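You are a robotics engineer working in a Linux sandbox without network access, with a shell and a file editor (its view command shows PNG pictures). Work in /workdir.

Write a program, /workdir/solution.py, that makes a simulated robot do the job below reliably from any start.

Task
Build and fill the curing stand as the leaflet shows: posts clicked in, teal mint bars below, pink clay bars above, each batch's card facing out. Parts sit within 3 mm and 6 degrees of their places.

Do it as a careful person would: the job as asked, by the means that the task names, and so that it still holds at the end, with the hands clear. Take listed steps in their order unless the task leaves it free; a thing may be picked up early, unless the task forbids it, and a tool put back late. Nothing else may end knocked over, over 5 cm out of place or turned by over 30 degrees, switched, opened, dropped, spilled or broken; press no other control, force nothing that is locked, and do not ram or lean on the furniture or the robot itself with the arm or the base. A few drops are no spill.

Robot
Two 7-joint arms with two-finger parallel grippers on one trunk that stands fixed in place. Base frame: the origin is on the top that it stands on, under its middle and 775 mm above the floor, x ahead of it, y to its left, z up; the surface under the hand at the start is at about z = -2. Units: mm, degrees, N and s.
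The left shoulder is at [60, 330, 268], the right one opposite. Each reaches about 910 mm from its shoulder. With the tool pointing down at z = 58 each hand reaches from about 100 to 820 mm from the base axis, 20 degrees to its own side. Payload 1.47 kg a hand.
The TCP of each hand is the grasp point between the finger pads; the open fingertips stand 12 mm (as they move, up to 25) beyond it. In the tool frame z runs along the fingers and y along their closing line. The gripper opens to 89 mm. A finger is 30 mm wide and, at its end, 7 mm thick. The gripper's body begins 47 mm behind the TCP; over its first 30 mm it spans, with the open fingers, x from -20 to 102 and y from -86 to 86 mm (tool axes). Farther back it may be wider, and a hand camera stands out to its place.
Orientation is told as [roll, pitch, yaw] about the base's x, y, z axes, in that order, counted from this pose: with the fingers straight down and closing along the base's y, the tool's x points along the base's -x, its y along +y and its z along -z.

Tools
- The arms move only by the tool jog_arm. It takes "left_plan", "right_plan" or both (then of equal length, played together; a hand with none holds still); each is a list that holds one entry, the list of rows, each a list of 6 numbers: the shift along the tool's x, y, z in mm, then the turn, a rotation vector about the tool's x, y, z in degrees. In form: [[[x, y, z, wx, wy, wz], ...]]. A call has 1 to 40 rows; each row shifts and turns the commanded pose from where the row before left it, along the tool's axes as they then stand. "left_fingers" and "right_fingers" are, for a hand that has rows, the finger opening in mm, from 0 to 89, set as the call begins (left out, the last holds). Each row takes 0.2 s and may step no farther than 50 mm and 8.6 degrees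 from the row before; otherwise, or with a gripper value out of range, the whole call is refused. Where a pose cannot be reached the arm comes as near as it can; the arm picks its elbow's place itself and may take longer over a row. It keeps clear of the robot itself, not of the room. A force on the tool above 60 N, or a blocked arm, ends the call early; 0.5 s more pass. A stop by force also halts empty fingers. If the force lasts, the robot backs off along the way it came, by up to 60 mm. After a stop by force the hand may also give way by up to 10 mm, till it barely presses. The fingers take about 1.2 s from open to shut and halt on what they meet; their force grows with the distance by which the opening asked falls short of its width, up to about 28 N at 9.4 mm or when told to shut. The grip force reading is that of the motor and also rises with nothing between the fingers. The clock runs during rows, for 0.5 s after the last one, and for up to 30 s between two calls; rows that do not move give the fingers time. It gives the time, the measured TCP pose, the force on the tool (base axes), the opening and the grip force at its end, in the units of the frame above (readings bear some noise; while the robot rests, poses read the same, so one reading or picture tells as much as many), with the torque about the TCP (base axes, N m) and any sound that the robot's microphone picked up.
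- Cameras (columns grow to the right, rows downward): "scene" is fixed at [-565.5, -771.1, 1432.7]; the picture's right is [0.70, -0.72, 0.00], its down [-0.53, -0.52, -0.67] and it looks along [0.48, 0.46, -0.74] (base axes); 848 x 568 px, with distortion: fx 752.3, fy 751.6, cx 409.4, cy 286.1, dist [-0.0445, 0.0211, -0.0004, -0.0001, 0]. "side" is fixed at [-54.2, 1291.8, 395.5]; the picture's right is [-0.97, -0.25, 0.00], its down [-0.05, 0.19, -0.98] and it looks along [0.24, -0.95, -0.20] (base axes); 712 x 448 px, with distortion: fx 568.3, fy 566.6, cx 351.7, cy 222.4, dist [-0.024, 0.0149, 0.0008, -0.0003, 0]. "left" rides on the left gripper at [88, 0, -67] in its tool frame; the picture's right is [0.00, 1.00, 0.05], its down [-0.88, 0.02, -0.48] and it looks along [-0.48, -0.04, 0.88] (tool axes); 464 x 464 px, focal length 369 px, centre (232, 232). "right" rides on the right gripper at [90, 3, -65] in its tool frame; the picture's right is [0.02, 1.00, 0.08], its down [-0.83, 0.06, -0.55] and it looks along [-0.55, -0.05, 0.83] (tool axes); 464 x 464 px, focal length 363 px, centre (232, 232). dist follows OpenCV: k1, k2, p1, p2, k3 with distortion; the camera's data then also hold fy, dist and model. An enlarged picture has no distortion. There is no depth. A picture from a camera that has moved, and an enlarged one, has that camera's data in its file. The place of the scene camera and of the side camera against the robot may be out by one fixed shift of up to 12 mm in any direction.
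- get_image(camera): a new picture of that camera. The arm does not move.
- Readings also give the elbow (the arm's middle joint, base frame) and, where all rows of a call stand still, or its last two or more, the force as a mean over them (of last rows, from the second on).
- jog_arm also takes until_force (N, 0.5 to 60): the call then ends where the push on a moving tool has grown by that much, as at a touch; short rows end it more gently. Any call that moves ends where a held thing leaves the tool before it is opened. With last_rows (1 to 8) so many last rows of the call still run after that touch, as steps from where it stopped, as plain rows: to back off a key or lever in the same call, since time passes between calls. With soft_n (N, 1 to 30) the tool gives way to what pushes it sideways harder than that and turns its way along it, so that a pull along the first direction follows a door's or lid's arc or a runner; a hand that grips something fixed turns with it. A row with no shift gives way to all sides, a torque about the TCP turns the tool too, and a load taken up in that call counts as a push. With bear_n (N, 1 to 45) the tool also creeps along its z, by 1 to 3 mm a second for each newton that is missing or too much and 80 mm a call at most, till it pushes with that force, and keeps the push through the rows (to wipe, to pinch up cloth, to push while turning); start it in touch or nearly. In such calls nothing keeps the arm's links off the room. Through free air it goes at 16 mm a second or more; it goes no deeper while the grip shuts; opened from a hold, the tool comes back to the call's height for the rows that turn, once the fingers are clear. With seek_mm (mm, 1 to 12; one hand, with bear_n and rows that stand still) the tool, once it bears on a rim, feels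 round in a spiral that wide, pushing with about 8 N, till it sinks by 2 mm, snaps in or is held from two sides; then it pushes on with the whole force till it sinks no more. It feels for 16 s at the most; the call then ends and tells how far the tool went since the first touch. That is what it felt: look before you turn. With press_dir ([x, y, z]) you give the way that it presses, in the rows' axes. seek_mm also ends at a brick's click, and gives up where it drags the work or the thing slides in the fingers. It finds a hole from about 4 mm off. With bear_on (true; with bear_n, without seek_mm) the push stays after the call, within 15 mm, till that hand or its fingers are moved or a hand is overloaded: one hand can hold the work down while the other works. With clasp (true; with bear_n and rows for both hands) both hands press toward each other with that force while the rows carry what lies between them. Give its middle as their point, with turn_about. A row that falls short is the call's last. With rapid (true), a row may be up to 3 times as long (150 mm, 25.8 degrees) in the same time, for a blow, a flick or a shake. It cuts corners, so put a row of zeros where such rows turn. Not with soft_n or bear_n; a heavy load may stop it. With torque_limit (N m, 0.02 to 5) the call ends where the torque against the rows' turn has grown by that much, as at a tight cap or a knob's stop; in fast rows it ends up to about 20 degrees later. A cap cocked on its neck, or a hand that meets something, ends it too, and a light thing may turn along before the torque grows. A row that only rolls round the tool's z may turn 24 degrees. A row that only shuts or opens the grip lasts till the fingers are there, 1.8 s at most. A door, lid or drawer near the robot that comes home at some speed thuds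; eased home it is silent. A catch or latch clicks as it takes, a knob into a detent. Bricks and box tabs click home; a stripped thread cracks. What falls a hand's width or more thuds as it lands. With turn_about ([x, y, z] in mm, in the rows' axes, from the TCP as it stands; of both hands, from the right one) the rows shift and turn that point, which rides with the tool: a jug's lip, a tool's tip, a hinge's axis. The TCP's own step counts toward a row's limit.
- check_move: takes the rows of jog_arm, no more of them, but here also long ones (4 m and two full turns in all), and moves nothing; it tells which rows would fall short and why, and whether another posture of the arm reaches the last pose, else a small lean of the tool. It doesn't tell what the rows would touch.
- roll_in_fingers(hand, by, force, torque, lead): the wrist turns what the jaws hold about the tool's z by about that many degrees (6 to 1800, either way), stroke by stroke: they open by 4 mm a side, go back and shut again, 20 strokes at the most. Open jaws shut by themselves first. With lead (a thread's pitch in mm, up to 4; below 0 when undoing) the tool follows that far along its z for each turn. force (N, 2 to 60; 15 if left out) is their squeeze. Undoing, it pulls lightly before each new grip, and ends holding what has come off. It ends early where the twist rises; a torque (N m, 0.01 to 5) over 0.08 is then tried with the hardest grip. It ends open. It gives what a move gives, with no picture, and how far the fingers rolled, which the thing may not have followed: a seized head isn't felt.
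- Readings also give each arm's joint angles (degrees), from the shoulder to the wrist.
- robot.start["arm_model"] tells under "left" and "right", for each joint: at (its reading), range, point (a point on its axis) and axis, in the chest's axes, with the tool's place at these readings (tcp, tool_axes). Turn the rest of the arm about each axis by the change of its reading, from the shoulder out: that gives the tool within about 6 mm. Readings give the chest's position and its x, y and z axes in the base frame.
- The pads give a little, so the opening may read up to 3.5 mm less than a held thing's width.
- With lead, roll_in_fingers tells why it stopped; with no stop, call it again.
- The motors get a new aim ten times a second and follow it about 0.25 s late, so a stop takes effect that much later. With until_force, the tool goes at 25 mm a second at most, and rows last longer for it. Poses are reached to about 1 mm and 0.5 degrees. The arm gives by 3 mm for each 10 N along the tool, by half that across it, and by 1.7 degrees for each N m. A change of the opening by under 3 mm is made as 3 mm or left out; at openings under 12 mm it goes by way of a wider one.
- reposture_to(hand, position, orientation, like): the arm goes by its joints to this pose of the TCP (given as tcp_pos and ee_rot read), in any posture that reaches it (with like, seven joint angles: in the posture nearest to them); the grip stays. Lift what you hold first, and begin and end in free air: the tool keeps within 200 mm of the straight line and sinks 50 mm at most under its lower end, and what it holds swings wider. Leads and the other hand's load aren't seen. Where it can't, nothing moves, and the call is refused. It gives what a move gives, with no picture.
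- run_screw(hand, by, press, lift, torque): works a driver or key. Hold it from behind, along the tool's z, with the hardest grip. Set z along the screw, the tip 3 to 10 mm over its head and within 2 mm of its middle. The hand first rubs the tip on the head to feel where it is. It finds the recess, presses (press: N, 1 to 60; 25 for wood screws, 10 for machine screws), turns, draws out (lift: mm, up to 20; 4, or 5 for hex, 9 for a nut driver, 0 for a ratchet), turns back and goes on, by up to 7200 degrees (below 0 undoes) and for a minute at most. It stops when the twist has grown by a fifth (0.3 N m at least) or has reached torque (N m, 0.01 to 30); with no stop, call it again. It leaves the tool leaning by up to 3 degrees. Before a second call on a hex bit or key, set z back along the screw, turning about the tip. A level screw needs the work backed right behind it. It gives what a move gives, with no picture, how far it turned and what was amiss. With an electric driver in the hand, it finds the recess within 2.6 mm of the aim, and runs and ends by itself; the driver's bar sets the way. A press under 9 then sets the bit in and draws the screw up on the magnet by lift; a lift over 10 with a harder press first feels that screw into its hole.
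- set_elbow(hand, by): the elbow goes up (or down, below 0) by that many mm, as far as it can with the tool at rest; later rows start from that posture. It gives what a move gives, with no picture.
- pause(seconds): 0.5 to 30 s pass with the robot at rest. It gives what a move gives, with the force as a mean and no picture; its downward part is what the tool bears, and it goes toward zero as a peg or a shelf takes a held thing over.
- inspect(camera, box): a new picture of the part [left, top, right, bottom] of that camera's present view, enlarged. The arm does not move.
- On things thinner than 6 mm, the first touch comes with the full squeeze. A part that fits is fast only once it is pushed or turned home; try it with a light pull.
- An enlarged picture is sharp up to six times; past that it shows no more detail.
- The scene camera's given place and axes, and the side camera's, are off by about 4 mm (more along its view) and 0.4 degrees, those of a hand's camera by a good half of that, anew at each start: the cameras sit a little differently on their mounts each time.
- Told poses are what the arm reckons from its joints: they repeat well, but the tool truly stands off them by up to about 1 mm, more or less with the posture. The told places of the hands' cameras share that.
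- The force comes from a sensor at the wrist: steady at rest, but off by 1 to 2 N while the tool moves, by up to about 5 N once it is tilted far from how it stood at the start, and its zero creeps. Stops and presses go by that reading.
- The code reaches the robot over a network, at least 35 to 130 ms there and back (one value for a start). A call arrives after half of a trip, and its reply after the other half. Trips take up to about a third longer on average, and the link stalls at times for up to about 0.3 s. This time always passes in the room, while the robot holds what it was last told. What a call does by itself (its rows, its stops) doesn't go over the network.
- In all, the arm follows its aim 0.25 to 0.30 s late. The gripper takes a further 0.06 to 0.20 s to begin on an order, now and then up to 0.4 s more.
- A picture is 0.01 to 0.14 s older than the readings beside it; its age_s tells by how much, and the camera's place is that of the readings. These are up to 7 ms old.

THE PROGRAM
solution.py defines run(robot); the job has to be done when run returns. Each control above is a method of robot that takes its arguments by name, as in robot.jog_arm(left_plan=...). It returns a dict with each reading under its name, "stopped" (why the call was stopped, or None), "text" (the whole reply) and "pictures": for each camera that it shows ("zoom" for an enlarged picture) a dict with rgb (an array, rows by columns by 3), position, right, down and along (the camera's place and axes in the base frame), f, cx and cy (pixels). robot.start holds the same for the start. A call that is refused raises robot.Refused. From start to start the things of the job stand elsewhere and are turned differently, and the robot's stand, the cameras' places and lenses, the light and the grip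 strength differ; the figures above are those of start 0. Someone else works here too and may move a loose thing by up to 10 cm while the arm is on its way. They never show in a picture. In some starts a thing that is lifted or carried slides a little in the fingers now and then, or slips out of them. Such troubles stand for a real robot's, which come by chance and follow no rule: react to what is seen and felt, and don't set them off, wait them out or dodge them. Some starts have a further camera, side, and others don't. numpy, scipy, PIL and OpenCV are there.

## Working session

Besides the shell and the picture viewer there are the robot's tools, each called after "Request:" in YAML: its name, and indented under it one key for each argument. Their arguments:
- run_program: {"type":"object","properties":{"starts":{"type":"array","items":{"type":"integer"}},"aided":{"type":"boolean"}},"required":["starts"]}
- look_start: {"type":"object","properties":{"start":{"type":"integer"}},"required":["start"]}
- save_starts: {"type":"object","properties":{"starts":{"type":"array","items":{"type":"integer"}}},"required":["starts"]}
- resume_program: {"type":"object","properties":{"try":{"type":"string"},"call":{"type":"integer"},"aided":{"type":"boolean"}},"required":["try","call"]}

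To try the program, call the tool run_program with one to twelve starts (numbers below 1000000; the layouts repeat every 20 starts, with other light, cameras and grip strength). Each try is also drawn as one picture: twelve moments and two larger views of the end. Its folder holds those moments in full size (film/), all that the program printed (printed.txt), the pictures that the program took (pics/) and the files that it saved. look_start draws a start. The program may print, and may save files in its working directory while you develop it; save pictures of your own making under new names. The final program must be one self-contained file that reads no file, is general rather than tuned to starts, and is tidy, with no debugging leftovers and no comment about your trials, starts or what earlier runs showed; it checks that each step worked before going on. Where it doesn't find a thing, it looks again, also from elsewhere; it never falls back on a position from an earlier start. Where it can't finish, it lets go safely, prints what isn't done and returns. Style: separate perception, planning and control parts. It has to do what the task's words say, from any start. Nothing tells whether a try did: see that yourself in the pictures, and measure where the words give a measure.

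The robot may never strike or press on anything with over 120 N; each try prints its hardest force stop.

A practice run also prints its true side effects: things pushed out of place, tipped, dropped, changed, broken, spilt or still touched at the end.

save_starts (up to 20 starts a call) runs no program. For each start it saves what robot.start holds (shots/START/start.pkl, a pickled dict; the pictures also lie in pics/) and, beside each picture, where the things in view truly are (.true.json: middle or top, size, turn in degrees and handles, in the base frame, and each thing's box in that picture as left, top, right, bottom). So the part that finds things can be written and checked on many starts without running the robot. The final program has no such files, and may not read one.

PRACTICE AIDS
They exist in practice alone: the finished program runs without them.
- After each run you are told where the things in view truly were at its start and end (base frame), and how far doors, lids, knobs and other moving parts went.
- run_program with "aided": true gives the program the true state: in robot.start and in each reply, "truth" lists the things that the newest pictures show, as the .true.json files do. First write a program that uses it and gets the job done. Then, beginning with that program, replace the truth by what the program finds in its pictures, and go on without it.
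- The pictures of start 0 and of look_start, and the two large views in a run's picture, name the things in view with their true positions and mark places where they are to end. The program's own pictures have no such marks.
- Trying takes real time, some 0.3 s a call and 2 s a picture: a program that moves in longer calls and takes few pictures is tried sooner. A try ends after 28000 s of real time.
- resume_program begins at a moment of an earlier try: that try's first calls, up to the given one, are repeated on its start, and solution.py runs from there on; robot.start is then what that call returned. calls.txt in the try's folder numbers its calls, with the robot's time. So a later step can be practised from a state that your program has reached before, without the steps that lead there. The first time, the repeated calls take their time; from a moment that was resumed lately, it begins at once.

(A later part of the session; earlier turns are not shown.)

```bash
cd /workdir && cat src/22_parts.py
```

```text
@dataclass
class Edges:
    """Points on edges. On an outline, outward leads away from the part; elsewhere it is zero."""
    points: np.ndarray
    tangents: np.ndarray
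    outward: np.ndarray

    @classmethod
    def join(cls, pieces):
        return cls(*(np.concatenate(column) for column in zip(*(vars(piece).values() for piece in pieces))))

    @classmethod
    def line(cls, start, end, outward=(0, 0, 0), spacing=4.0):
        count = max(2, round(np.linalg.norm(end - start) / spacing))
        points = start + (end - start) * (np.arange(count)[:, None] + 0.8) / (count + 0.6)
        return cls(points, np.tile(unit(end - start), (count, 1)), np.tile(outward, (count, 1)))

    @classmethod
    def circle(cls, centre, radius, count=20):
        angles = np.arange(count) * 2 * np.pi / count
        spokes = np.c_[np.cos(angles), np.sin(angles), np.zeros(count)]
        return cls(centre + radius * spokes, np.cross(EZ, spokes), 0 * spokes)

    @classmethod
    def top_of(cls, box, spacing=4.0):
        corners = box.corners()[[1, 3, 7, 5]]
        return cls.join([cls.line(corners[i - 1], corners[i], spacing=spacing) for i in range(4)])

    @classmethod
    def of_box(cls, box, eye, rounding=0.0, spacing=4.0, creases=True):
        """The edges that an eye sees of a cuboid with rounded edges."""
        eye, half, pieces = apply(inverse(box.pose), eye), box.size / 2 - rounding, []
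        for along, first, second in ((EX, EY, EZ), (EY, EZ, EX), (EZ, EX, EY)):
            for a, b in itertools.product((first, -first), (second, -second)):
                middle = (a + b) * half
                faces_seen = sum((eye - middle) @ face > rounding for face in (a, b))
                outward = unit(np.cross(along, eye - middle)) * (faces_seen == 1)
                outward *= np.sign(outward @ (a + b))
                if faces_seen == 1 or (faces_seen == 2 and creases):
                    middle = middle + rounding * (outward if faces_seen == 1 else unit(a + b))
                    ends = apply(box.pose, [middle - along * half, middle + along * half])
                    pieces.append(cls.line(*ends, box.pose[:3, :3] @ outward, spacing))
        return cls.join(pieces)


def lattice(xs, ys, zs):
    return np.array(list(itertools.product(xs, ys, zs)), float)


@dataclass
class Pinch:
    """A way to hold a part: where the fingertips meet it, along which line they close, and how wide it is there."""
    point: np.ndarray
    axis: np.ndarray
    width: float
    cost: float = 0.0


class Shape:
    """A part as it is drawn, stretched by the scale that is measured on the stand."""
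    SOLIDS = []
    PERCH, HEADROOM = 0.0, 90.0
    RESTING = np.array([8.0, 8.0, 0.7, 0.1, 0.1, 10.0])
    SYMMETRIES = LOOKALIKES = [np.eye(4)]

    def __init__(self, scale):
        self.scale = scale
        self.boxes = [self.box(*corners) for corners in self.SOLIDS]

    def box(self, low, high):
        return Box.spanning(np.eye(4), low * self.scale, high * self.scale)

    def circle(self, centre, radius, count=20):
        return Edges.circle(centre * self.scale, radius * self.scale[0], count)

    @cached_property
    def probes(self):
        """Points just inside and just outside of the part."""
        inside = np.concatenate([box.grown(-3.0).surface(22) for box in self.boxes])
        outside = np.concatenate([box.grown(4.0).surface(30) for box in self.boxes])
        return inside, outside[np.min([box.distance(outside) for box in self.boxes], 0) > 3.9]

    def underside(self, pose):
        return min(apply(pose, box.corners())[:, 2].min() for box in self.boxes)


class Bar(Shape):
    """A soap bar on its long edge, with x across its thickness."""
    HEIGHT = 55.0
    SOLIDS = [((-12.5, -35, -HEIGHT / 2), (12.5, 35, HEIGHT / 2))]
    SYMMETRIES = [np.eye(4), turn(x=180), turn(y=180), turn(z=180)]
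    STANCES = [(stance, range(0, 180, 9)) for stance in (np.eye(4), turn(y=90), turn(x=90))]

    def edges(self, eye):
        return Edges.of_box(self.boxes[0], eye, rounding=2.0)

    def pinches(self, up):
        size = self.boxes[0].size
        for axis, width in zip(np.eye(3), size):
            aside = unit(np.cross(up, axis))
            farthest = max(abs(aside) @ size / 2 - 15, 9)
            for along, rise in itertools.product((0, farthest, -farthest), (0, abs(up) @ size / 2 - 15)):
                yield Pinch(along * aside + rise * up, axis, width, abs(along) / 12 + rise / 12)


class Post(Shape):
    """A round post, from its shoulder down, with the pin above."""
    RADIUS, LENGTH, PIN_RADIUS, PIN_LENGTH = 8.0, 100.0, 4.8, 19.0
    SOLIDS = [((-7.2, -7.2, -LENGTH), (7.2, 7.2, 0)), ((-4.3, -4.3, 0), (4.3, 4.3, PIN_LENGTH))]
    SYMMETRIES = [turn(z=angle) for angle in range(0, 360, 30)]
    CUP = np.array([(-20, -20, 0), (20, 20, 16)])
    PERCH, HEADROOM = 4.0, 160.0
    STANCES = [(np.eye(4), [0])] + [(turn(y=lean), range(0, 360, step)) for lean, step in ((9, 30), (20, 12), (90, 6))]

    def edges(self, eye):
        across = unit(np.cross(eye, EZ))
        pieces = [self.circle((0, 0, 0), self.RADIUS), self.circle((0, 0, self.PIN_LENGTH), 2.8, 10),
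                  self.circle((0, 0, 1.2 - self.LENGTH), self.RADIUS)]
        for side in (across, -across):
            for radius, low, high in ((self.RADIUS, -self.LENGTH, 0), (self.PIN_RADIUS, 0, 15.7)):
                ends = (radius * side + np.outer([low, high], EZ)) * self.scale
                pieces.append(Edges.line(*ends, side))
        return Edges.join(pieces)

    def pinches(self, up):
        first = unit(np.cross(EZ, up + 1e-6 * EX))
        for angle, below in itertools.product(range(0, 180, 15), (27, 45)):
            yield Pinch(-below * EZ, apply(turn(z=angle), first), 2 * self.RADIUS * self.scale[0], below / 18 - 1.5)

    @cached_property
    def screens(self):
        return [Box(box.pose, box.size * [0.85, 0.85, 1]) for box in self.boxes]

    @cached_property
    def probes(self):
        heights = np.arange(-80, 0, 15)
        around = np.r_[lattice((-13, 13), [0], heights), lattice([0], (-13, 13), heights), lattice((-9, 9), (-9, 9), [14, 27])]
        return lattice([0], [0], np.arange(-82, 15, 8)) * self.scale, around * self.scale


class Card(Shape):
    """A card above the middle of its lower edge, printed on the side toward -y."""
    WIDTH, HEIGHT = 60.0, 42.0
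    SOLIDS = [((-WIDTH / 2, -1.05, 0), (WIDTH / 2, 1.05, HEIGHT))]
    RESTING = np.array([8.0, 8.0, 0.7, 3.0, 0.1, 10.0])

    def edges(self, eye):
        edges = Edges.of_box(self.boxes[0], eye, spacing=3.0)
        return Edges(edges.points, edges.tangents, 0 * edges.outward)

    def pinches(self, up):
        for bite, cost in ((13, 0.0), (9, 1.5)):
            yield Pinch((self.HEIGHT * self.scale[2] - bite) * EZ, EY, self.boxes[0].size[1], cost)


class WaitingCard(Card):
    """A card in the block that it waits in."""
    SOLIDS = Card.SOLIDS + [((-36, -8, -4), (36, 8, 10))]
    STANCES = [(np.eye(4), range(0, 180, 3))]

    def edges(self, eye):
        return Edges.join([super().edges(eye), Edges.top_of(self.boxes[1])])

    @cached_property
    def probes(self):
        along = np.arange(-26, 27, 4)
        beside = np.r_[lattice(along[::2], (-8, 8), [self.HEIGHT]), lattice((-42, -37, 37, 42), [0], [self.HEIGHT])]
        return lattice(along, [0], [self.HEIGHT]) * self.scale, beside * self.scale


class Rack(Shape):
    """Two rails with six pockets, and a card holder at the front, toward -y."""
    POCKET_FLOOR, POCKET_DEPTH = 12.0, 9.0
    SLOT_FLOOR, SLOT_MOUTH, SLOT_LINE, SLOT_LENGTH = 4.0, 14.0, -50.0, 61.6
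    POCKETS = np.arange(-110.0, 111.0, 44.0)
    CORNERS = lattice((-150, 150), (30, -30), [0])
    SOLIDS = [((-138, 18, 0), (138, 42, 21)), ((-138, -42, 0), (138, -18, 21)), ((-36, -58, 0), (36, -42, 14))]

    @cached_property
    def dividers(self):
        return [self.box((max(x - 6.7, -136.1), side * 18, 12), (min(x + 6.7, 136.1), side * 35.8, 21.15))
                for x in np.arange(-132, 133, 44) for side in (1, -1)]

    @cached_property
    def fences(self):
        return [self.box((-138, side * 37.2, 12), (138, side * 40.5, 20.2)) for side in (1, -1)]

    @cached_property
    def rails(self):
        return [self.box((-138, side * 18, 0), (138, side * 42, 12)) for side in (1, -1)]

    @cached_property
    def slot(self):
        return self.box((-self.SLOT_LENGTH / 2, self.SLOT_LINE - 1.8, self.SLOT_FLOOR),
                        (self.SLOT_LENGTH / 2, self.SLOT_LINE + 1.8, self.SLOT_MOUTH))

    @cached_property
    def screens(self):
        return self.dividers + self.fences + self.rails + self.boxes[2:]

    @cached_property
    def marks(self):
        return Edges.join([Edges.top_of(box, 6.0) for box in self.dividers] + [Edges.top_of(self.boxes[2])]
                          + [Edges.top_of(self.slot, 2.5)])


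class Shelf(Rack):
    """The upper shelf, above the middle of its underside."""
    SOLIDS = Rack.SOLIDS + [((side * 138, -42, 0), (side * 163, 42, 12)) for side in (1, -1)]
    HEADROOM = 30.0
    LOOKALIKES = [np.eye(4), turn(z=180)]
    STANCES = [(np.eye(4), range(0, 180, 3))]

    def edges(self, eye):
        holes = [self.circle(corner + 12 * EZ, 5.5, 16) for corner in self.CORNERS]
        frame = [Edges.of_box(box, eye, spacing=9.0) for box in self.rails + self.boxes[3:]]
        return Edges.join([self.marks] + holes + frame)

    def pinches(self, up):
        for middle, width, cost in ((30, 24, 0.0), (-38, 40, 1.5)):
            yield Pinch(np.array([0, middle * self.scale[1], 4.0]), EY, width * self.scale[1], cost)

    @cached_property
    def probes(self):
        inside = np.r_[lattice(np.linspace(-132, 132, 9), (-35, -25, 25, 35), [10]), lattice((-150, 150), (-12, 12), [10])]
        outside = np.r_[lattice((-125, -90, -55, 55, 90, 125), (-52, -7, 7, 52), [10]), lattice((-172, 172), (-25, 0, 25), [10])]
        return inside * self.scale, outside * self.scale


class Base(Rack):
    """The lower rack, above the middle of the board that is screwed to the table."""
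    THICKNESS, SOCKET_DEPTH = 14.0, 14.0
    SOLIDS = Rack.SOLIDS + [((-175, -68, -THICKNESS), (175, 68, 0))]

    def edges(self, eye):
        rings = [self.circle(corner + self.SOCKET_DEPTH * EZ, radius, 24) for corner in self.CORNERS for radius in (11.8, 9.7)]
        screws = [self.circle(spot, 3.6, 12) for spot in lattice((-163, 163), (-57, 57), [0.7])]
        board = Edges.of_box(self.boxes[3], eye, rounding=2.5, spacing=7.0, creases=False)
        return Edges.join([self.marks, board] + rings + screws)

    @cached_property
    def probes(self):
        outside = np.r_[lattice(np.arange(-160, 161, 40), (-75, 75), [-7]), lattice((-182, 182), np.arange(-60, 61, 20), [-7])]
        return lattice(np.linspace(-169, 169, 6), (-63, 0, 63), [-2]) * self.scale, outside * self.scale


class Fingertips:
    """The edges of the fingers that their own camera sees, in the tool frame."""
    LINES = [((-11, 0, -1.5), (11, 0, -1.5), 1.5), ((-14.3, 0, -4), (-14.3, 0, -28), 2.0),
             ((14.4, 2.8, -0.6), (14.4, 5.3, -0.6), 0.3), ((9, 12.6, -9), (9, 12.6, -28), 4.0)]
    boxes = []

    def __init__(self, opening):
        self.corner = np.array([0, opening / 2, fingertip_depth(opening)])

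    def edges(self, eye):
        return Edges.join([Edges.line((self.corner + start) * side, (self.corner + end) * side, spacing=spacing)
                           for start, end, spacing in self.LINES for side in ((1, 1, 1), (1, -1, 1))])


@dataclass(eq=False)
class Thing:
    """A part at its place. Its colour is one of those that Colours knows."""
    name: str
    shape: Shape
    colour: str
    pose: np.ndarray = None

    @property
    def boxes(self):
        return [box.moved(self.pose) for box in self.shape.boxes]

    @property
    def screens(self):
        """The cuboids that hide what lies behind the thing."""
        return [box.moved(self.pose) for box in getattr(self.shape, "screens", self.shape.boxes)]

    @property
    def position(self):
        return origin(self.pose)

    def at(self, pose):
        return Thing(self.name, self.shape, self.colour, pose)
```

```bash
cd /workdir && cat src/34_scene.py src/40_seats.py src/50_space.py
```

```text
# ======================================================================================
# Perception: the scene
# ======================================================================================

PARTS = {"upper shelf": (Shelf, "wood", 1), "mint bar": (Bar, "mint", 6), "clay bar": (Bar, "clay", 6),
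         "post": (Post, "brown", 4), "mint card": (Card, "streak", 1), "clay card": (Card, "streak", 1)}


class Scene:
    """What is known about the table and the things on it."""

    def __init__(self, base):
        self.base, self.scale = base, base.shape.scale
        self.ground = base.pose @ shift(z=-Base.THICKNESS * self.scale[2])
        self.floor = origin(self.ground)[2]
        self.things, self.seated, self.clutter = [], [], []
        self.last_seen = None
        # Until the table has been surveyed, the arms keep out of all space in which something may stand.
        self.table = Box.spanning(self.ground, (-900, -700, -40), (900, 400, 135))
        self.fixtures = [Box.spanning(self.ground, (-270, front, 0), (270, 400, top)) for front, top in ((130, 230), (190, 320))]
        self.wall = Box.spanning(self.ground, (-1500, 330, 0), (1500, 600, 1500))

    def survey(self, views):
        self.table = find_table(views, self.ground)
        back = apply(inverse(self.ground), self.table.corners())[:, 1].max()
        self.wall = Box.spanning(self.ground, (-1500, back, 0), (1500, back + 200, 1500))
        self.fixtures = find_leaflet(views, self.ground)
        self.find_missing(views)
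        self.find_missing(views, tumbled=True)
        feet = [apply(inverse(self.ground) @ post.pose, -Post.LENGTH * self.scale * EZ) for post in self.named("post")]
        cups = [Box.spanning(self.ground @ shift(*foot[:2]), *Post.CUP * self.scale) for foot in feet]
        self.clutter = cups + find_clutter(views, self.area(170), self.screens() + [cup.grown(10) for cup in cups])

    def named(self, name):
        return [thing for thing in self.things if thing.name == name]

    def missing(self):
        """How many things of each name have no known place."""
        counts = {name: count - len(self.named(name)) for name, (_, _, count) in PARTS.items()}
        return {name: count for name, count in counts.items() if count > 0}

    def obstacles(self, without=None):
        things = [self.base] + [thing for thing in self.things if thing is not without]
        return Obstacles([self.table, self.wall] + self.fixtures + self.clutter + [box for thing in things for box in thing.boxes])

    def screens(self, without=None):
        things = [thing for thing in [self.base] + self.things if thing is not without]
        return self.fixtures + [box for thing in things for box in thing.screens]

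    def area(self, height, around=None):
        """The space over the table, or over its part around a point."""
        corners = apply(inverse(self.ground), self.table.corners())[:, :2]
        low, high = corners.min(0) + 12, corners.max(0) - 12
        if around is not None:
            middle = np.clip(apply(inverse(self.ground), around)[:2], low, high)
            low, high = np.maximum(low, middle - 230), np.minimum(high, middle + 230)
        return Box.spanning(self.ground, (*low, -4), (*high, height))

    def find_missing(self, views, around=None, tumbled=False):
        for name, count in self.missing().items():
            shape, colour, _ = PARTS[name]
            kind = Thing(name, shape(self.scale), colour)
            if shape is Card:
                self.find_cards(views, around)
            elif tumbled:
                self.things += search(kind, views, self.area(260, around), None, self.screens(), count)
            else:
                self.things += search(kind, views, self.area(shape.HEADROOM, around),
                                      self.floor + shape.PERCH * self.scale[2], self.screens(), count)

    def find_cards(self, views, around):
        kind = Thing("card", WaitingCard(self.scale), "streak")
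        count = sum(PARTS[name][0] is Card for name in self.missing())
        for found in search(kind, views, self.area(70, around), self.floor, self.screens(), count) if count else []:
            batch, pose = read_card(found, views, self.screens())
            if f"{batch} card" in self.missing():
                self.things.append(Thing(f"{batch} card", found.shape, found.colour, pose))

    def confirm(self, thing, views, needed=0.5):
        """Updates the place of a thing that the views should show, or forgets it if it is not there."""
        screens = self.screens(thing)
        views = [view for view in views if in_sight(thing, view, screens) > 0.3]
        if not views:
            return
        rating, fitted = best_fit(thing, views, screens, (thing.shape.RESTING, LOOSE))
        if thing in self.seated:
            moved = rating > 0.6 and abs(step_between(thing.pose, fitted.pose)[:5] / [4, 4, 4, 10, 10]).max() > 1
            if not moved and (rating > 0.3 or presence(thing, views) > 0):
                return
            self.seated.remove(thing)
        if rating < needed:
            self.lose(thing)
        elif rating > 0.45:
            thing.pose = fitted.pose

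    def lose(self, thing):
        self.things.remove(thing)
        self.last_seen = thing.position

    def take(self, thing):
        """Notes that a thing has left its place."""
        if isinstance(thing.shape, WaitingCard):
            self.clutter.append(thing.boxes[1])
            thing.shape = Card(self.scale)
        self.lose(thing)


# ======================================================================================
# Planning: where the parts belong
# ======================================================================================

@dataclass(eq=False)
class Seat:
    """A place for a part of that name, on a rack or on the table. The part goes so deep into it."""
    name: str
    pose: np.ndarray
    rack: Thing = None
    depth: float = 0.0

    def misfit(self, thing):
        """How far a thing is from sitting here, as a share of 3 mm or of 6 degrees."""
        tilt = min(np.linalg.norm(step_between(self.pose @ turned, thing.pose)[3:]) for turned in thing.shape.SYMMETRIES)
        if isinstance(thing.shape, Post):
            tilt = angle_between(thing.pose[:3, 2], EZ)
        return max(np.linalg.norm(thing.position - origin(self.pose)) / 3, tilt / 6)


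def seats_for(name, scene):
    """The places that the leaflet shows for the parts of that name."""
    rack = scene.named("upper shelf")[0] if name.startswith("clay") else scene.base
    points, depth = {Bar: (lattice(Rack.POCKETS, [0], [Rack.POCKET_FLOOR + Bar.HEIGHT / 2]), Rack.POCKET_DEPTH),
                     Card: (lattice([0], [Rack.SLOT_LINE], [Rack.SLOT_FLOOR]), Rack.SLOT_MOUTH - Rack.SLOT_FLOOR),
                     Post: (Rack.CORNERS + Post.LENGTH * EZ, Base.SOCKET_DEPTH),
                     Shelf: (lattice([0], [0], [Post.LENGTH]), Post.PIN_LENGTH)}[PARTS[name][0]]
    return [Seat(name, rack.pose @ shift(*point * scene.scale), rack, depth * scene.scale[2]) for point in points]


# ======================================================================================
# Planning: free space, postures and routes
# ======================================================================================

FAR = 60.0


def separation(poses_a, halves_a, poses_b, halves_b):
    """For pairs of cuboids, the widest gap along any axis that can part them."""
    axes_a, axes_b = poses_a[:, :3, :3].transpose(0, 2, 1), poses_b[:, :3, :3].transpose(0, 2, 1)
    crossed = np.cross(axes_a[:, :, None], axes_b[:, None]).reshape(-1, 9, 3)
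    axes = unit(np.concatenate([axes_a, axes_b, crossed + 1e-6], 1))
    between = abs(axes @ (poses_a - poses_b)[:, :3, 3:])
    spans = abs(axes @ poses_a[:, :3, :3]) @ halves_a[..., None] + abs(axes @ poses_b[:, :3, :3]) @ halves_b[..., None]
    return (between - spans)[..., 0].max(1)


class Obstacles:
    """Cuboids that the hands and their loads must keep off."""

    def __init__(self, boxes):
        self.boxes = boxes
        self.poses, self.halves = stack_boxes(boxes)
        self.axes = self.poses[:, :3, :3].transpose(2, 1, 0).astype(np.float32, order="C")
        self.middles = np.einsum("jik,ki->jk", self.axes, self.poses[:, :3, 3]).astype(np.float32)

    def distances(self, points):
        """From points of any shape to each cuboid."""
        flat = points.reshape(-1, 3).astype(np.float32)
        squares = sum(np.maximum(abs(flat @ axes - middles) - halves, 0) ** 2
                      for axes, middles, halves in zip(self.axes, self.middles, self.halves.T.astype(np.float32)))
        return np.sqrt(squares).reshape(*points.shape[:-1], len(self.boxes))

    def gaps(self, tools, shape):
        """For each tool pose, the least gap of the cuboids that ride on the tool."""
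        local, halves = stack_boxes(shape)
        placed = np.reshape(tools, (-1, 1, 4, 4)) @ local
        close = self.distances(placed[..., :3, 3]) < np.linalg.norm(halves, axis=1)[:, None] + FAR / 2
        pose, part, other = np.nonzero(close)
        gaps = np.full(len(placed), FAR / 2)
        if len(pose):
            np.minimum.at(gaps, pose, separation(placed[pose, part], halves[part], self.poses[other], self.halves[other]))
        return gaps


class Space:
    """Where one arm can be, among the obstacles and the rest of the robot."""
    MOST_FOLDED = 174.0
    TRAVEL_GAP = 22.0

    def __init__(self, chain, obstacles, other_arm, load=()):
        self.chain, self.obstacles = chain, obstacles
        self.hand = Obstacles(gripper_shape(45.0) + [box.grown(-4) for box in load])
        self.others = np.r_[other_arm, MAST_BALLS]

    def room(self, joints):
        """For each posture, how much room the arm has beyond what it needs."""
        joints = np.atleast_2d(joints)
        centres, radii, tools = self.chain.balls(joints), ARM_BALLS[:, 4], self.chain.tool(joints)
        column, girth = centres[:, COLUMN_BALLS], radii[COLUMN_BALLS]
        robot = np.concatenate([column, np.tile(self.others[:, :3], (len(joints), 1, 1))], 1)
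        in_tool = (robot - tools[:, None, :3, 3]) @ tools[:, :3, :3]
        hand = self.hand.distances(in_tool).min(2) - np.r_[girth, self.others[:, 3]]
        wrist = np.linalg.norm(centres[:, WRIST_BALLS, None] - column[:, None], axis=3) - girth - radii[WRIST_BALLS, None]
        links = np.linalg.norm(centres[:, 8:, None] - self.others[:, :3], axis=3) - self.others[:, 3] - radii[8:, None]
        room = self.obstacles.distances(centres[:, 11:]).min(2) - radii[11:]
        return np.min([hand.min(1) - 24, wrist.min((1, 2)) - 20, links.min((1, 2)) - 25, room.min(1) - 15,
                       4 * (self.MOST_FOLDED - joints[:, 3]), 4 * (joints[:, 3] - 28)], axis=0)

    def strain(self, joints):
        """How awkward each posture is; infinite where the arm has no room."""
        room = self.room(joints)
        cost = (abs(joints[:, 2]) / 40 + np.maximum(0, 18 - self.chain.slack(joints)).sum(1) / 6
                + np.maximum(0, 20 - abs(joints[:, 5])) / 8 + np.maximum(0, 30 - room) / 12)
        return np.where((room > 0) & (self.chain.slack(joints).min(1) > 2), cost, np.inf)

    def posture(self, poses, near=None):
        """The best posture for the first pose from which straight moves reach the others, and its cost."""
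        first = joints = self.chain.postures(poses[0])
        if not len(first):
            return None, np.inf
        cost = self.strain(first)
        for pose in poses[1:]:
            joints, reached = self.chain.solve(pose, joints, rounds=8)
            cost = np.maximum(cost, np.where(reached, self.strain(joints), np.inf))
        if near is not None:
            cost = cost + abs(first - near).max(1) / 200
        best = np.argmin(cost)
        return (first[best], cost[best]) if np.isfinite(cost[best]) else (None, np.inf)

    def passable(self, start, end, shape):
        """Whether all joints can turn evenly from one posture to the other."""
        joints = np.linspace(start, end, 3 + int(max(abs(end - start)[:6].max() / 2.5, abs(end - start)[6] / 8)))
        tools = self.chain.tool(joints)
        path = tools[:, :3, 3]
        chord = np.linspace(path[0], path[-1], len(path))
        if np.linalg.norm(path - chord, axis=1).max() > 170 or path[:, 2].min() < chord[:, 2].min() - 35:
            return False
        gaps, room = self.obstacles.gaps(tools, shape), self.room(joints)
        needed = np.minimum(*(gaps[i] - 3 + 0.1 * np.linalg.norm(path - path[i], axis=1) for i in (0, -1)))
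        return bool((gaps >= np.minimum(needed, self.TRAVEL_GAP)).all() and room.min() >= min(0, *room[[0, -1]]) - 4)

    def waypoints(self, start, goal):
        """Postures above both ends, and drawn-in postures between them."""
        found = []
        for joints in (start, goal):
            pose = self.chain.tool(joints)[0]
            away = [raised(pose, height) for height in (45, 100, 170, 260)] + [raised(pose @ shift(z=-110), 40)]
            for target in away:
                solved, reached = self.chain.solve(target, joints)
                found += list(solved[reached])
        swings = [joints[0] + joints[2] for joints in (start, (start + goal) / 2, goal)]
        for swing, roll in zip(swings, np.linspace(start[6], goal[6], 3)):
            found += [np.array([swing, lift, 0, fold, 0, 180 - lift - fold, roll])
                      for lift, fold in ((-25, 135), (-45, 120))]
        found = np.array(found)
        return list(found[np.isfinite(self.strain(found))])

    def route(self, start, goal, shape):
        """The postures to pass on the quickest free way, or None."""
        if self.passable(start, goal, shape):
            return [goal]
        nodes = np.array([start, goal] + self.waypoints(start, goal))
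        times = 1 + abs(nodes[:, None] - nodes).max(2) / 50
        times[0, 1] = times[1, 0] = np.inf
        checked = set()
        while True:
            lengths, onward = csgraph.dijkstra(times, indices=1, return_predecessors=True)
            if not np.isfinite(lengths[0]):
                return None
            way = [0]
            while way[-1] != 1:
                way.append(onward[way[-1]])
            for leg in set(zip(way, way[1:])) - checked:
                checked.add(leg)
                if not self.passable(nodes[leg[0]], nodes[leg[1]], shape):
                    times[leg] = times[leg[::-1]] = np.inf
                    break
            else:
                return list(nodes[way[1:]])


def gripper_shape(opening):
    return finger_boxes(opening) + hand_boxes(opening)
```

```bash
cd /workdir && cat src/52_transfer.py src/60_arm.py
```

```text
# ======================================================================================
# Planning: how to take a part and how to set it down
# ======================================================================================

HOVER, LOOK = 95.0, 55.0
PITCHES = (0, 10, -10, 20, -20, 30, -30, 42, -42, 55, -55, 66, -66)


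@dataclass
class Handling:
    """How far the open fingers stand off a kind of part, and how near they may come to other things."""
    taking: float
    leaving: float
    least_gap: float


HANDLING = {Bar: Handling(7.0, 3.5, 1.5), Post: Handling(7.0, 4.0, 1.5), Shelf: Handling(6.0, 3.0, 1.5),
            Card: Handling(6.0, 2.0, -3.0)}


def handling(thing):
    return HANDLING[PARTS[thing.name][0]]


def backed_off(tool, distance):
    """The pose from which the fingers come down to a grip without moving along their closing line."""
    return shift(*distance * unit(EZ - tool[2, 1] * tool[:3, 1])) @ tool


def slant(tool):
    return angle_between(tool[:3, 2], -EZ)


@dataclass(eq=False)
class Reach:
    """A pose of the tool, and the posture in which the arm hovers over it."""
    tool: np.ndarray
    posture: np.ndarray
    cost: float


@dataclass(eq=False)
class Placing:
    seat: Seat
    goal: np.ndarray
    reach: Reach


@dataclass(eq=False)
class Picking:
    hand: str
    thing: Thing
    width: float
    reach: Reach
    cost: float


def cheapest(options, evaluate, patience):
    """The best result for options that come with a least cost; evaluate gives a cost and a result, or None."""
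    best, result = np.inf, None
    for least, option in sorted(options, key=lambda entry: entry[0]):
        if least >= best or patience == 0:
            break
        outcome = evaluate(least, *option)
        patience -= result is not None
        if outcome and outcome[0] < best:
            best, result = outcome
    return result


class Planner:
    """Chooses hand, grip and seat. It counts on the other arm being parked."""

    def __init__(self, scene, chains):
        self.scene, self.chains = scene, chains
        self.parked = {hand: self.parking(chain) for hand, chain in chains.items()}
        self.chance = np.random.default_rng(0)

    def parking(self, chain):
        """A posture with the hand high up beside the robot."""
        space, side = Space(chain, self.scene.obstacles(), np.zeros((0, 4))), np.sign(chain.shoulder[1])
        options = []
        for swing, yaw in itertools.product(side * np.array([105, 80, 130, 155]), (180, 90, -90)):
            pose = level_pose(chain.shoulder * [1, 1, 0], swing) @ tool_pose([220, 0, 420], yaw)
            posture, strain = space.posture([pose])
            options.append((strain - space.obstacles.gaps(pose, gripper_shape(FULL_OPENING))[0], posture))
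        return min(options, key=lambda option: option[0])[1]

    def space(self, hand, obstacles):
        other = HANDS[1 - HANDS.index(hand)]
        return Space(self.chains[hand], obstacles, self.chains[other].body(self.parked[other]))

    def stretch(self, hand, tool):
        """The cost of reaching far; infinite beyond the arm's length."""
        distance = np.linalg.norm(apply(tool, -150 * EZ) - self.chains[hand].shoulder)
        return max(0.0, distance - 450) / 200 if distance < 770 else np.inf

    @staticmethod
    def tightness(tools, opening, obstacles, least_gap):
        """For each tool pose, the cost of how near the hand comes to things on its way there."""
        paths = np.array([[backed_off(tool, distance) for distance in (0, 20, 45, 70, HOVER)] for tool in tools])
        fingers, hand = (obstacles.gaps(paths, shape).reshape(len(tools), -1).min(1)
                         for shape in (finger_boxes(opening), hand_boxes(opening)))
        cost = np.maximum(0, 9 - fingers) / 4 + np.maximum(0, 22 - hand) / 8
        return np.where((fingers > least_gap) & (hand > 7), cost, np.inf)

    def grips(self, thing, obstacles):
        """Cost, tool pose and width of each grip for which the hand has room."""
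        for pinch in thing.shape.pinches(thing.pose[2, :3]):
            axis, point = thing.pose[:3, :3] @ pinch.axis, apply(thing.pose, pinch.point)
            if abs(axis[2]) < 0.72:
                down, tools = unit(axis[2] * axis - EZ), []
                for closing, pitch in itertools.product((axis, -axis), PITCHES):
                    tips = shift(*point)
                    tips[:3, :3] = np.c_[np.cross(closing, down), closing, down]
                    tools.append(tips @ turn(y=pitch) @ shift(z=-fingertip_depth(pinch.width)))
                opening = min(pinch.width + 2 * handling(thing).taking, FULL_OPENING)
                for tool, cost in zip(tools, self.tightness(tools, opening, obstacles, 1.5)):
                    if np.isfinite(cost):
                        yield cost + pinch.cost + slant(tool) / 15, tool, pinch.width

    def placing(self, hand, thing, held, width, seats):
        """The best way to bring a thing, which has the pose held in the tool frame, to one of the seats."""
        obstacles, ways = self.scene.obstacles(thing), []
        for (index, seat), turned in itertools.product(enumerate(seats), thing.shape.SYMMETRIES):
            tool = seat.pose @ turned @ inverse(held)
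            cost = index / 30 + slant(tool) / 15 + self.stretch(hand, tool)
            if np.isfinite(cost) and slant(tool) < (35 if seat.rack and isinstance(thing.shape, Bar) else 75):
                ways.append((cost, seat, seat.pose @ turned, tool))
        if not ways:
            return None
        rules, space = handling(thing), self.space(hand, obstacles)
        tightness = self.tightness([way[3] for way in ways], width + 2 * rules.leaving, obstacles, rules.least_gap)

        def evaluate(least, seat, goal, tool):
            posture, strain = space.posture([backed_off(tool, HOVER), tool])
            return least + strain, Placing(seat, goal, Reach(tool, posture, least + strain))

        return cheapest([(way[0] + cost, way[1:]) for way, cost in zip(ways, tightness)], evaluate, 8)

    def picking(self, things, seats, busy_hand, whim=0.0):
        """The best way to take one of the things to one of the seats. A whim varies the choice after a failure."""
        options = []
        for thing in things:
            obstacles = self.scene.obstacles(thing)
            for (cost, tool, width), hand in itertools.product(self.grips(thing, obstacles), HANDS):
                cost += self.stretch(hand, tool) + 0.6 * (hand != busy_hand) + whim * self.chance.random()
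                options.append((cost, (hand, thing, obstacles, tool, width)))

        def evaluate(least, hand, thing, obstacles, tool, width):
            posture, strain = self.space(hand, obstacles).posture([backed_off(tool, HOVER), tool])
            placing = posture is not None and self.placing(hand, thing, inverse(tool) @ thing.pose, width, seats)
            if placing:
                cost = least + strain + placing.reach.cost
                return cost, Picking(hand, thing, width, Reach(tool, posture, strain), cost)
            return None

        return cheapest(options, evaluate, 10)

    def free_seats(self, thing):
        """Places on the table where a bar or a post can stand free, if possible in easy reach of both arms."""
        scene, shoulders = self.scene, np.array([chain.shoulder for chain in self.chains.values()])
        spots = apply(scene.ground, lattice(range(-600, 601, 25), range(-500, 201, 25), [30]))
        spots = spots[scene.area(200).distance(spots + 70 * EZ) < -60]
        others = Obstacles([box for box in scene.obstacles().boxes if box is not scene.table])
        room = np.minimum(others.distances(spots).min(1), np.linalg.norm(spots - MAST_BALLS[0, :3], axis=1) - 90)
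        reaches = np.linalg.norm((spots[:, None] - shoulders)[..., :2], axis=2)
        costs = (np.maximum(abs(reaches - 460) - 180, 0).sum(1) / 100 + np.maximum(120 - room, 0) / 25
                 + np.linalg.norm(spots - thing.position, axis=1) / 1000)
        chosen = []
        for index in np.argsort(costs):
            if room[index] > 65 and len(chosen) < 8 and all(np.linalg.norm(spots[index] - spot) > 70 for spot in chosen):
                chosen.append(spots[index])
        height = scene.floor - thing.shape.underside(np.eye(4))
        return [Seat(thing.name, level_pose([*spot[:2], height], yaw)) for spot in chosen
                for yaw in (range(0, 180, 30) if isinstance(thing.shape, Bar) else [0])]

    def pressing(self, post, busy_hand, yaw):
        """The hand and the reach for pressing on a post's pin with shut fingertips, if possible at that yaw."""
        obstacles = self.scene.obstacles(post)
        point = apply(post.pose, Post.PIN_LENGTH * post.shape.scale * EZ) + fingertip_depth(0) * EZ
        turns = np.arange(-150, 181, 30)
        tools = [tool_pose(point, yaw + turned) for turned in turns]
        costs = self.tightness(tools, 0, obstacles, 3.0) + abs(turns) / 90

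        def evaluate(least, hand, tool):
            posture, strain = self.space(hand, obstacles).posture([backed_off(tool, LOOK), tool])
            return least + strain, (hand, Reach(tool, posture, strain))

        return cheapest([(cost + 3 * (hand != busy_hand), (hand, tool)) for cost, tool in zip(costs, tools) for hand in HANDS],
                        evaluate, 6)


# ======================================================================================
# Control: arms and cameras
# ======================================================================================

class Trouble(Exception):
    """A step did not work out; the job looks again and goes on."""


class Rig:
    """The robot and its latest readings."""

    def __init__(self, robot):
        self.robot = robot
        self.readings, self.clicked = dict(robot.start), False
        self.arms = [Arm(self, hand) for hand in HANDS]
        self.fixed_cameras = [name for name in robot.start["pictures"] if name not in HANDS]

    def call(self, control, **arguments):
        reply = getattr(self.robot, control)(**arguments)
        self.readings.update(reply)
        self.clicked |= any(line.startswith("heard") and ("snap" in line or "click" in line)
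                            for line in reply["text"].splitlines())
        return reply

    def arm(self, hand):
        return self.arms[HANDS.index(hand)]

    def other(self, arm):
        return self.arms[1 - self.arms.index(arm)]

    def balls(self, looking=None):
        """Balls that cover the robot, but for the hand that looks."""
        bodies = [arm.chain.body(arm.joints)[:len(ARM_BALLS) if arm is looking else None] for arm in self.arms]
        return np.concatenate(bodies + [MAST_BALLS])

    def fixed_views(self):
        return [View(self.robot.get_image(camera=name)["pictures"][name], self.balls()) for name in self.fixed_cameras]


class Arm:
    """One arm with its gripper and camera."""
    STILL = [0.0] * 6

    def __init__(self, rig, hand):
        self.rig, self.hand = rig, hand
        start = rig.robot.start
        self.chain = Chain(start["arm_model"][hand], np.array(start["chest position"]))
        picture = rig.robot.get_image(camera=hand)["pictures"][hand]
        self.mount = Mount(inverse(self.pose) @ camera_pose(picture))
        self.focal, self.centre = picture["f"], np.array([picture["cx"], picture["cy"]])
        self.picture_size = np.array(picture["rgb"].shape[1::-1])
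        self.aim, self.load = self.pose, []

    def reading(self, name):
        return np.array(self.rig.readings[f"{self.hand}_{name}"], float)

    @property
    def pose(self):
        pose = shift(*self.reading("tcp_pos"))
        pose[:3, :3] = Rotation.from_euler("xyz", self.reading("ee_rot"), degrees=True).as_matrix()
        return pose @ TOOL_DOWN

    @property
    def joints(self):
        return self.reading("joint angles")

    @property
    def opening(self):
        return float(self.reading("width"))

    @property
    def force(self):
        return self.reading("force")

    @property
    def shape(self):
        return gripper_shape(self.opening) + self.load

    def jog(self, rows, opening=None, **options):
        """Plays the rows, in several calls if need be, and returns the last reply."""
        if opening is not None:
            options[f"{self.hand}_fingers"] = float(np.clip(opening, 0, FULL_OPENING))
        for first in range(0, len(rows), 40):
            options[f"{self.hand}_plan"] = [np.array(rows[first:first + 40], float).tolist()]
            reply = self.rig.call("jog_arm", **options)
            if reply["stopped"]:
                break
        start = self.aim
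        for row in rows:
            self.aim = self.aim @ nudge(row)
        if reply["stopped"]:
            way = origin(self.aim) - origin(start)
            self.aim = blend(start, self.aim, (origin(self.pose) - origin(start)) @ way / (way @ way + 1e-6))
        if "bear_n" in options or "soft_n" in options or not self.is_at(self.aim, 1.5 if reply["stopped"] else 6.0):
            self.aim = self.pose
        return reply

    def is_at(self, pose, within):
        return abs(step_between(pose, self.pose)).max() < within

    def rows_through(self, poses, stride=25.0, swing=7.0):
        """Rows from the commanded pose through the given ones, none longer than stride and swing."""
        rows = []
        for start, end in zip([self.aim] + poses, poses):
            step = step_between(start, end)
            count = 1 + int(max(np.linalg.norm(step[:3]) / stride, np.linalg.norm(step[3:]) / swing))
            marks = [blend(start, end, share) for share in np.linspace(0, 1, count + 1)]
            rows += [step_between(a, b) for a, b in zip(marks, marks[1:])]
        return rows

    def slide(self, pose, opening=None, stride=25.0, swing=7.0, rest=0, **options):
        """Moves straight to a pose and stands still for some rows."""
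        return self.jog(self.rows_through([pose], stride, swing) + [self.STILL] * rest, opening, **options)

    def back_off(self, distance, gently):
        """Rises away from a grip, slowly over the first part of the way."""
        rows = self.rows_through([backed_off(self.aim, gently)], 7)
        return self.jog(rows + self.rows_through([backed_off(self.aim, distance - gently)]) + [self.STILL])

    def trim(self, pose, points, within):
        """Shifts sideways until the points that ride on the tool are where the pose puts them."""
        for _ in range(6):
            error = (apply(self.pose, points) - apply(pose, points)).mean(0) * [1, 1, 0]
            if np.linalg.norm(error) < within:
                break
            aim = shift(*-0.5 * error) @ self.aim
            self.jog(self.rows_through([raised(aim, 1.5), aim]))

    def set_fingers(self, opening):
        return self.jog([self.STILL] * 2, opening)

    def reposture(self, joints):
        """Goes to a posture by the joints. Returns the reply, or None if the robot declines."""
        pose = self.chain.tool(joints)[0]
        angles = Rotation.from_matrix((pose @ TOOL_DOWN)[:3, :3]).as_euler("xyz", degrees=True)
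        try:
            reply = self.rig.call("reposture_to", hand=self.hand, position=origin(pose).tolist(),
                                  orientation=angles.tolist(), like=joints.tolist())
        except self.rig.robot.Refused:
            return None
        self.aim = pose if not reply["stopped"] and self.is_at(pose, 6.0) else self.pose
        return reply

    def settle(self):
        return self.rig.call("pause", seconds=0.5)

    def picture(self, points=None):
        """A picture from the hand, enlarged around the given points if there are any."""
        if points is None:
            return self.rig.robot.get_image(camera=self.hand)["pictures"][self.hand]
        local = apply(inverse(self.pose @ self.mount.pose), points)
        pixels = local[:, :2] / np.maximum(local[:, 2:], 10) * self.focal + self.centre
        low, high = np.clip([pixels.min(0), pixels.max(0)], 0, self.picture_size)
        half = np.clip((high - low).max() / 2, self.picture_size.min() / 11, self.picture_size.min() / 2)
        middle = np.clip((low + high) / 2, half, self.picture_size - half)
        box = [int(edge) for edge in np.r_[middle - half, middle + half]]
        return self.rig.robot.inspect(camera=self.hand, box=box)["pictures"]["zoom"]

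    def view(self, points=None):
        return View(self.picture(points), self.rig.balls(self), self.mount, self.opening)

    def fingertip_views(self):
        """Enlarged pictures of each fingertip at two openings, each with the fingers that it shows."""
        pairs = []
        for opening in (30.0, FULL_OPENING):
            self.set_fingers(opening)
            for side in (1, -1):
                tip = [0, side * (opening / 2 + 3), fingertip_depth(opening) - 8]
                view = View(self.picture(apply(self.pose, tip + 20 * BALL_POINTS)), [], self.mount)
                pairs.append((view, Thing("fingers", Fingertips(self.opening), "", view.tool)))
        return pairs
```

```bash
cd /workdir && cat src/62_pilot.py src/64_fitting.py; cat src/tail_log.py 2>/dev/null || cat tail_log.py 2>/dev/null; cat mk.sh; ls . dev
```

```text
class Pilot:
    """Moves one arm at a time through free space, with the other one parked."""

    def __init__(self, rig):
        self.rig = rig
        self.scene = self.planner = None

    def adopt(self, scene):
        self.scene = scene
        self.planner = Planner(scene, {arm.hand: arm.chain for arm in self.rig.arms})

    def space(self, arm):
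        other = self.rig.other(arm)
        obstacles = self.scene.obstacles() if self.scene else UNSEEN_ROOM
        return Space(arm.chain, obstacles, other.chain.body(other.joints), arm.load)

    def travel(self, arm, posture):
        if abs(posture - arm.joints).max() < 1:
            return
        route = self.space(arm).route(arm.joints, posture, arm.shape)
        if route is None:
            raise Trouble(f"the {arm.hand} arm has no free way")
        for joints in route:
            self.swing(arm, joints)

    def swing(self, arm, joints, halvings=2):
        """Turns all joints evenly; a way that the robot declines is gone in parts."""
        reply = arm.reposture(joints)
        if reply is None and halvings:
            for part in ((arm.joints + joints) / 2, joints):
                self.swing(arm, part, halvings - 1)
        elif reply is None or reply["stopped"]:
            raise Trouble(f"the {arm.hand} arm stopped on its way")

    def park(self, arm):
        self.travel(arm, self.planner.parked[arm.hand])

    def face(self, arm, target, distance, angles):
        """Turns the hand's camera on a target from one of several directions, each a heading and a slant."""
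        space, sight, options = self.space(arm), unit([0, -0.15, 1]), []
        along = arm.mount.pose[:3, :3] @ sight
        for yaw, lean in angles:
            pose = tool_pose([0, 0, 0], yaw, heading([along[2], -along[0]]) - lean)
            pose = shift(*target - apply(pose @ arm.mount.pose, distance * sight)) @ pose
            if space.obstacles.gaps(pose, arm.shape)[0] > 15:
                posture, cost = space.posture([pose], arm.joints)
                options += [(cost + abs(lean - angles[0][1]) / 10, posture)] if posture is not None else []
        for _, posture in sorted(options, key=lambda option: option[0])[:3]:
            with suppress(Trouble):
                self.travel(arm, posture)
                arm.set_fingers(FULL_OPENING)
                return True
        return False


UNSEEN_ROOM = Obstacles([Box.spanning(np.eye(4), (-1500, -1500, -40), (1500, 1500, 180))])
FROM_ABOVE = list(itertools.product(range(0, 360, 45), (0, 22)))


class Lookout:
    """Takes the pictures from which the scene is known."""
    SURVEY_SPOTS = np.array([(170, -270, 0), (170, 20, 0), (380, 200, 0), (480, 40, 0), (450, -250, 0)], float)

    def __init__(self, pilot):
        self.pilot, self.rig = pilot, pilot.rig
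        self.sides = dict(zip(self.rig.arms, (-1, 1)))
        self.chance = np.random.default_rng(0)

    def get_to_know(self):
        """Finds and measures the base, corrects the cameras on it and surveys the table."""
        base, views, fingertips = self.find_base()
        self.pilot.adopt(Scene(base))
        wide, close = views + self.survey_views(), []
        for turned in (0, 35, -35):
            for arm in self.rig.arms:
                self.study_base(arm, turned, wide, close)
            measured = calibrate(calibrate(base, wide, fingertips, (10, 6, 3)), wide + close, fingertips, (3, 1.5, 1))
            if all(support(measured, [view for view in close if view.mount is arm.mount]) > 0.6 for arm in self.rig.arms):
                scene = Scene(measured)
                scene.survey(wide)
                self.pilot.adopt(scene)
                return scene
            for arm in self.rig.arms:
                arm.mount.correction = np.eye(4)
        raise Trouble("the base could not be measured")

    def find_base(self):
        views, fingertips = [], []
        for ahead, aside, yaw in ((400, 130, 25), (330, 300, 0), (480, 200, 45)):
            for arm, side in self.sides.items():
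                if self.pilot.face(arm, np.array([ahead, -side * aside, 0]), 600, [(side * yaw, 16)]):
                    views.append(arm.view())
            fingertips = fingertips or [pair for arm in self.rig.arms for pair in arm.fingertip_views()]
            base = find_base(views)
            if base:
                return calibrate(base, views, fingertips, (10, 6, 3, 1.5)), views, fingertips
        raise Trouble("the base is not in sight")

    def study_base(self, arm, turned, wide, close):
        """Adds views of the whole base and of both of its ends from several sides."""
        ground = self.pilot.scene.ground
        self.pilot.park(self.rig.other(arm))
        for around, lean in ((20, 25), (90, 30), (160, 0), (90, -20)):
            yaw = heading(ground[:3, 1]) + self.sides[arm] * around + turned
            if self.pilot.face(arm, apply(ground, 20 * EZ), 410, [(yaw + extra, lean) for extra in (0, 20, -20)]):
                wide.append(arm.view())
                close += [arm.view(apply(ground, [end, 0, 20]) + 60 * BALL_POINTS) for end in (-150, 150)]

    def survey_views(self, scatter=0.0):
        views = []
        for arm, side in self.sides.items():
            self.pilot.park(self.rig.other(arm))
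            for spot in self.SURVEY_SPOTS * [side, 1, 1]:
                target = apply(self.pilot.scene.ground, spot + self.chance.uniform(-scatter, scatter, 3) * [1, 1, 0])
                if self.pilot.face(arm, target, 520, FROM_ABOVE):
                    views.append(arm.view())
        return views

    def views_around(self, point):
        """Views of a place from up to four sides."""
        views, first = [], self.chance.uniform(0, 90)
        for arm in sorted(self.rig.arms, key=lambda arm: abs(np.linalg.norm((point - arm.chain.shoulder)[:2]) - 380)):
            for yaw in first + np.arange(0, 360, 90) if len(views) < 3 else []:
                self.pilot.park(self.rig.other(arm))
                if self.pilot.face(arm, point, 430, [(yaw, 20), (yaw + 180, -20), (yaw + 30, 12)]):
                    views.append(arm.view())
        return views

    def look_around(self, point):
        scene = self.pilot.scene
        point = np.r_[point[:2], scene.floor + 40]
        self.update(self.views_around(point), point)

    def find_missing(self):
        """Looks where something was last seen, and then all over the table from new places."""
        scene = self.pilot.scene
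        if scene.last_seen is not None:
            self.look_around(scene.last_seen)
        if scene.missing():
            self.update(self.survey_views(scatter=70), None)

    def update(self, views, around):
        scene = self.pilot.scene
        for thing in list(scene.things):
            if around is None or np.linalg.norm((thing.position - around)[:2]) < 200:
                scene.confirm(thing, views)
        for tumbled in (False, True) if views else ():
            scene.find_missing(views, around, tumbled)


# ======================================================================================
# Control: putting a held part into its seat
# ======================================================================================

def height_over(arm, tool):
    return origin(arm.pose)[2] - origin(tool)[2]


def touch_down(arm, tool, depth, foot, within):
    """Lowers the held part until it meets something, and tells how far that is above its seat."""
    above = raised(tool, depth + 6)
    if not arm.slide(above, stride=5, until_force=5)["stopped"]:
        arm.trim(above, foot, within)
        arm.slide(raised(arm.aim, -depth - 11), stride=1.5, until_force=4)
    return height_over(arm, tool)


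def seat_bar(arm, bar, held, tool, depth):
    return touch_down(arm, tool, depth, [origin(held)], 0.9) < 3.5


def seat_post(arm, post, held, tool, depth):
    """Sticks the post into its socket, where it may still have to be pressed home."""
    foot = apply(held, [-Post.LENGTH * post.shape.scale * EZ])
    if depth - 5 < touch_down(arm, tool, depth, foot, 0.8) < depth + 5:
        arm.jog([arm.STILL] * 3, bear_n=8, seek_mm=4, press_dir=(-arm.pose[2, :3]).tolist())
    return height_over(arm, tool) < depth - 6


def seat_shelf(arm, shelf, held, tool, depth):
    height = touch_down(arm, tool, depth, [origin(held)], 0.6)
    if 2 < height < depth - 4:
        arm.slide(raised(arm.aim, -height - 3), stride=1.5, until_force=10, soft_n=3)
    return height_over(arm, tool) < 4


def seat_card(arm, card, held, tool, depth):
    """Dips one corner into the slot, slides it to the slot's end, and swings the rest in."""
    goal = tool @ held
    end = np.sign(held[0, 0])
    corner = shift(x=-end * Card.WIDTH / 2 * card.shape.scale[0])

    def pose(sunk, inward, tilt, aside):
        return goal @ shift(end * inward, aside, depth - sunk) @ corner @ turn(y=-end * tilt) @ inverse(held @ corner)

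    for aside in (0.0, 0.9, -0.9, 1.8, -1.8):
        arm.slide(pose(-4, 3, 6, aside), stride=5, swing=2, until_force=4)
        arm.trim(pose(-4, 3, 6, aside), [origin(held @ corner)], 0.4)
        drift = arm.aim @ inverse(pose(-4, 3, 6, aside))
        if not arm.slide(drift @ pose(4, 3, 6, aside), stride=1.5, until_force=3)["stopped"]:
            arm.jog(arm.rows_through([drift @ pose(4, -1.2, 6, aside), drift @ pose(4.5, -1.2, 0, aside)], 1.5, 1.5))
            arm.slide(drift @ pose(depth + 4, 0, 0, aside), stride=1.5, until_force=5)
            return height_over(arm, tool) < 3.5
    return False


SEATING = {Bar: seat_bar, Post: seat_post, Shelf: seat_shelf, Card: seat_card}


#!/bin/sh
cd /workdir; cat src/*.py ${1:+dev/$1} > solution.py; python3 -c "import solution"
.:
dev
mk.sh
pics
runs
shots
solution.py
src
start0
t_truth.py
v

dev:
armfit.py
ba0.py
base0.py
cal.pkl
dims.py
dims2.py
ed.py
kin0.py
lib.py
mini.py
mont.py
o1.py
ortho0.py
phys_head.py
prof.py
scene0.pkl
scene1.pkl
scene10.pkl
scene11.pkl
scene12.pkl
scene13.pkl
scene14.pkl
scene15.pkl
scene16.pkl
scene17.pkl
scene18.pkl
scene19.pkl
scene2.pkl
scene3.pkl
scene34.pkl
scene4.pkl
scene5.pkl
scene6.pkl
scene7.pkl
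scene8.pkl
scene9.pkl
sum.py
t_base.py
t_miss.py
t_plan.py
t_scene.py
t_search.py
t_why.py
tail_data.py
tail_log.py
tail_phys.py
tail_phys2.py
v_cards.py
v_jars.py
views0.pkl
```

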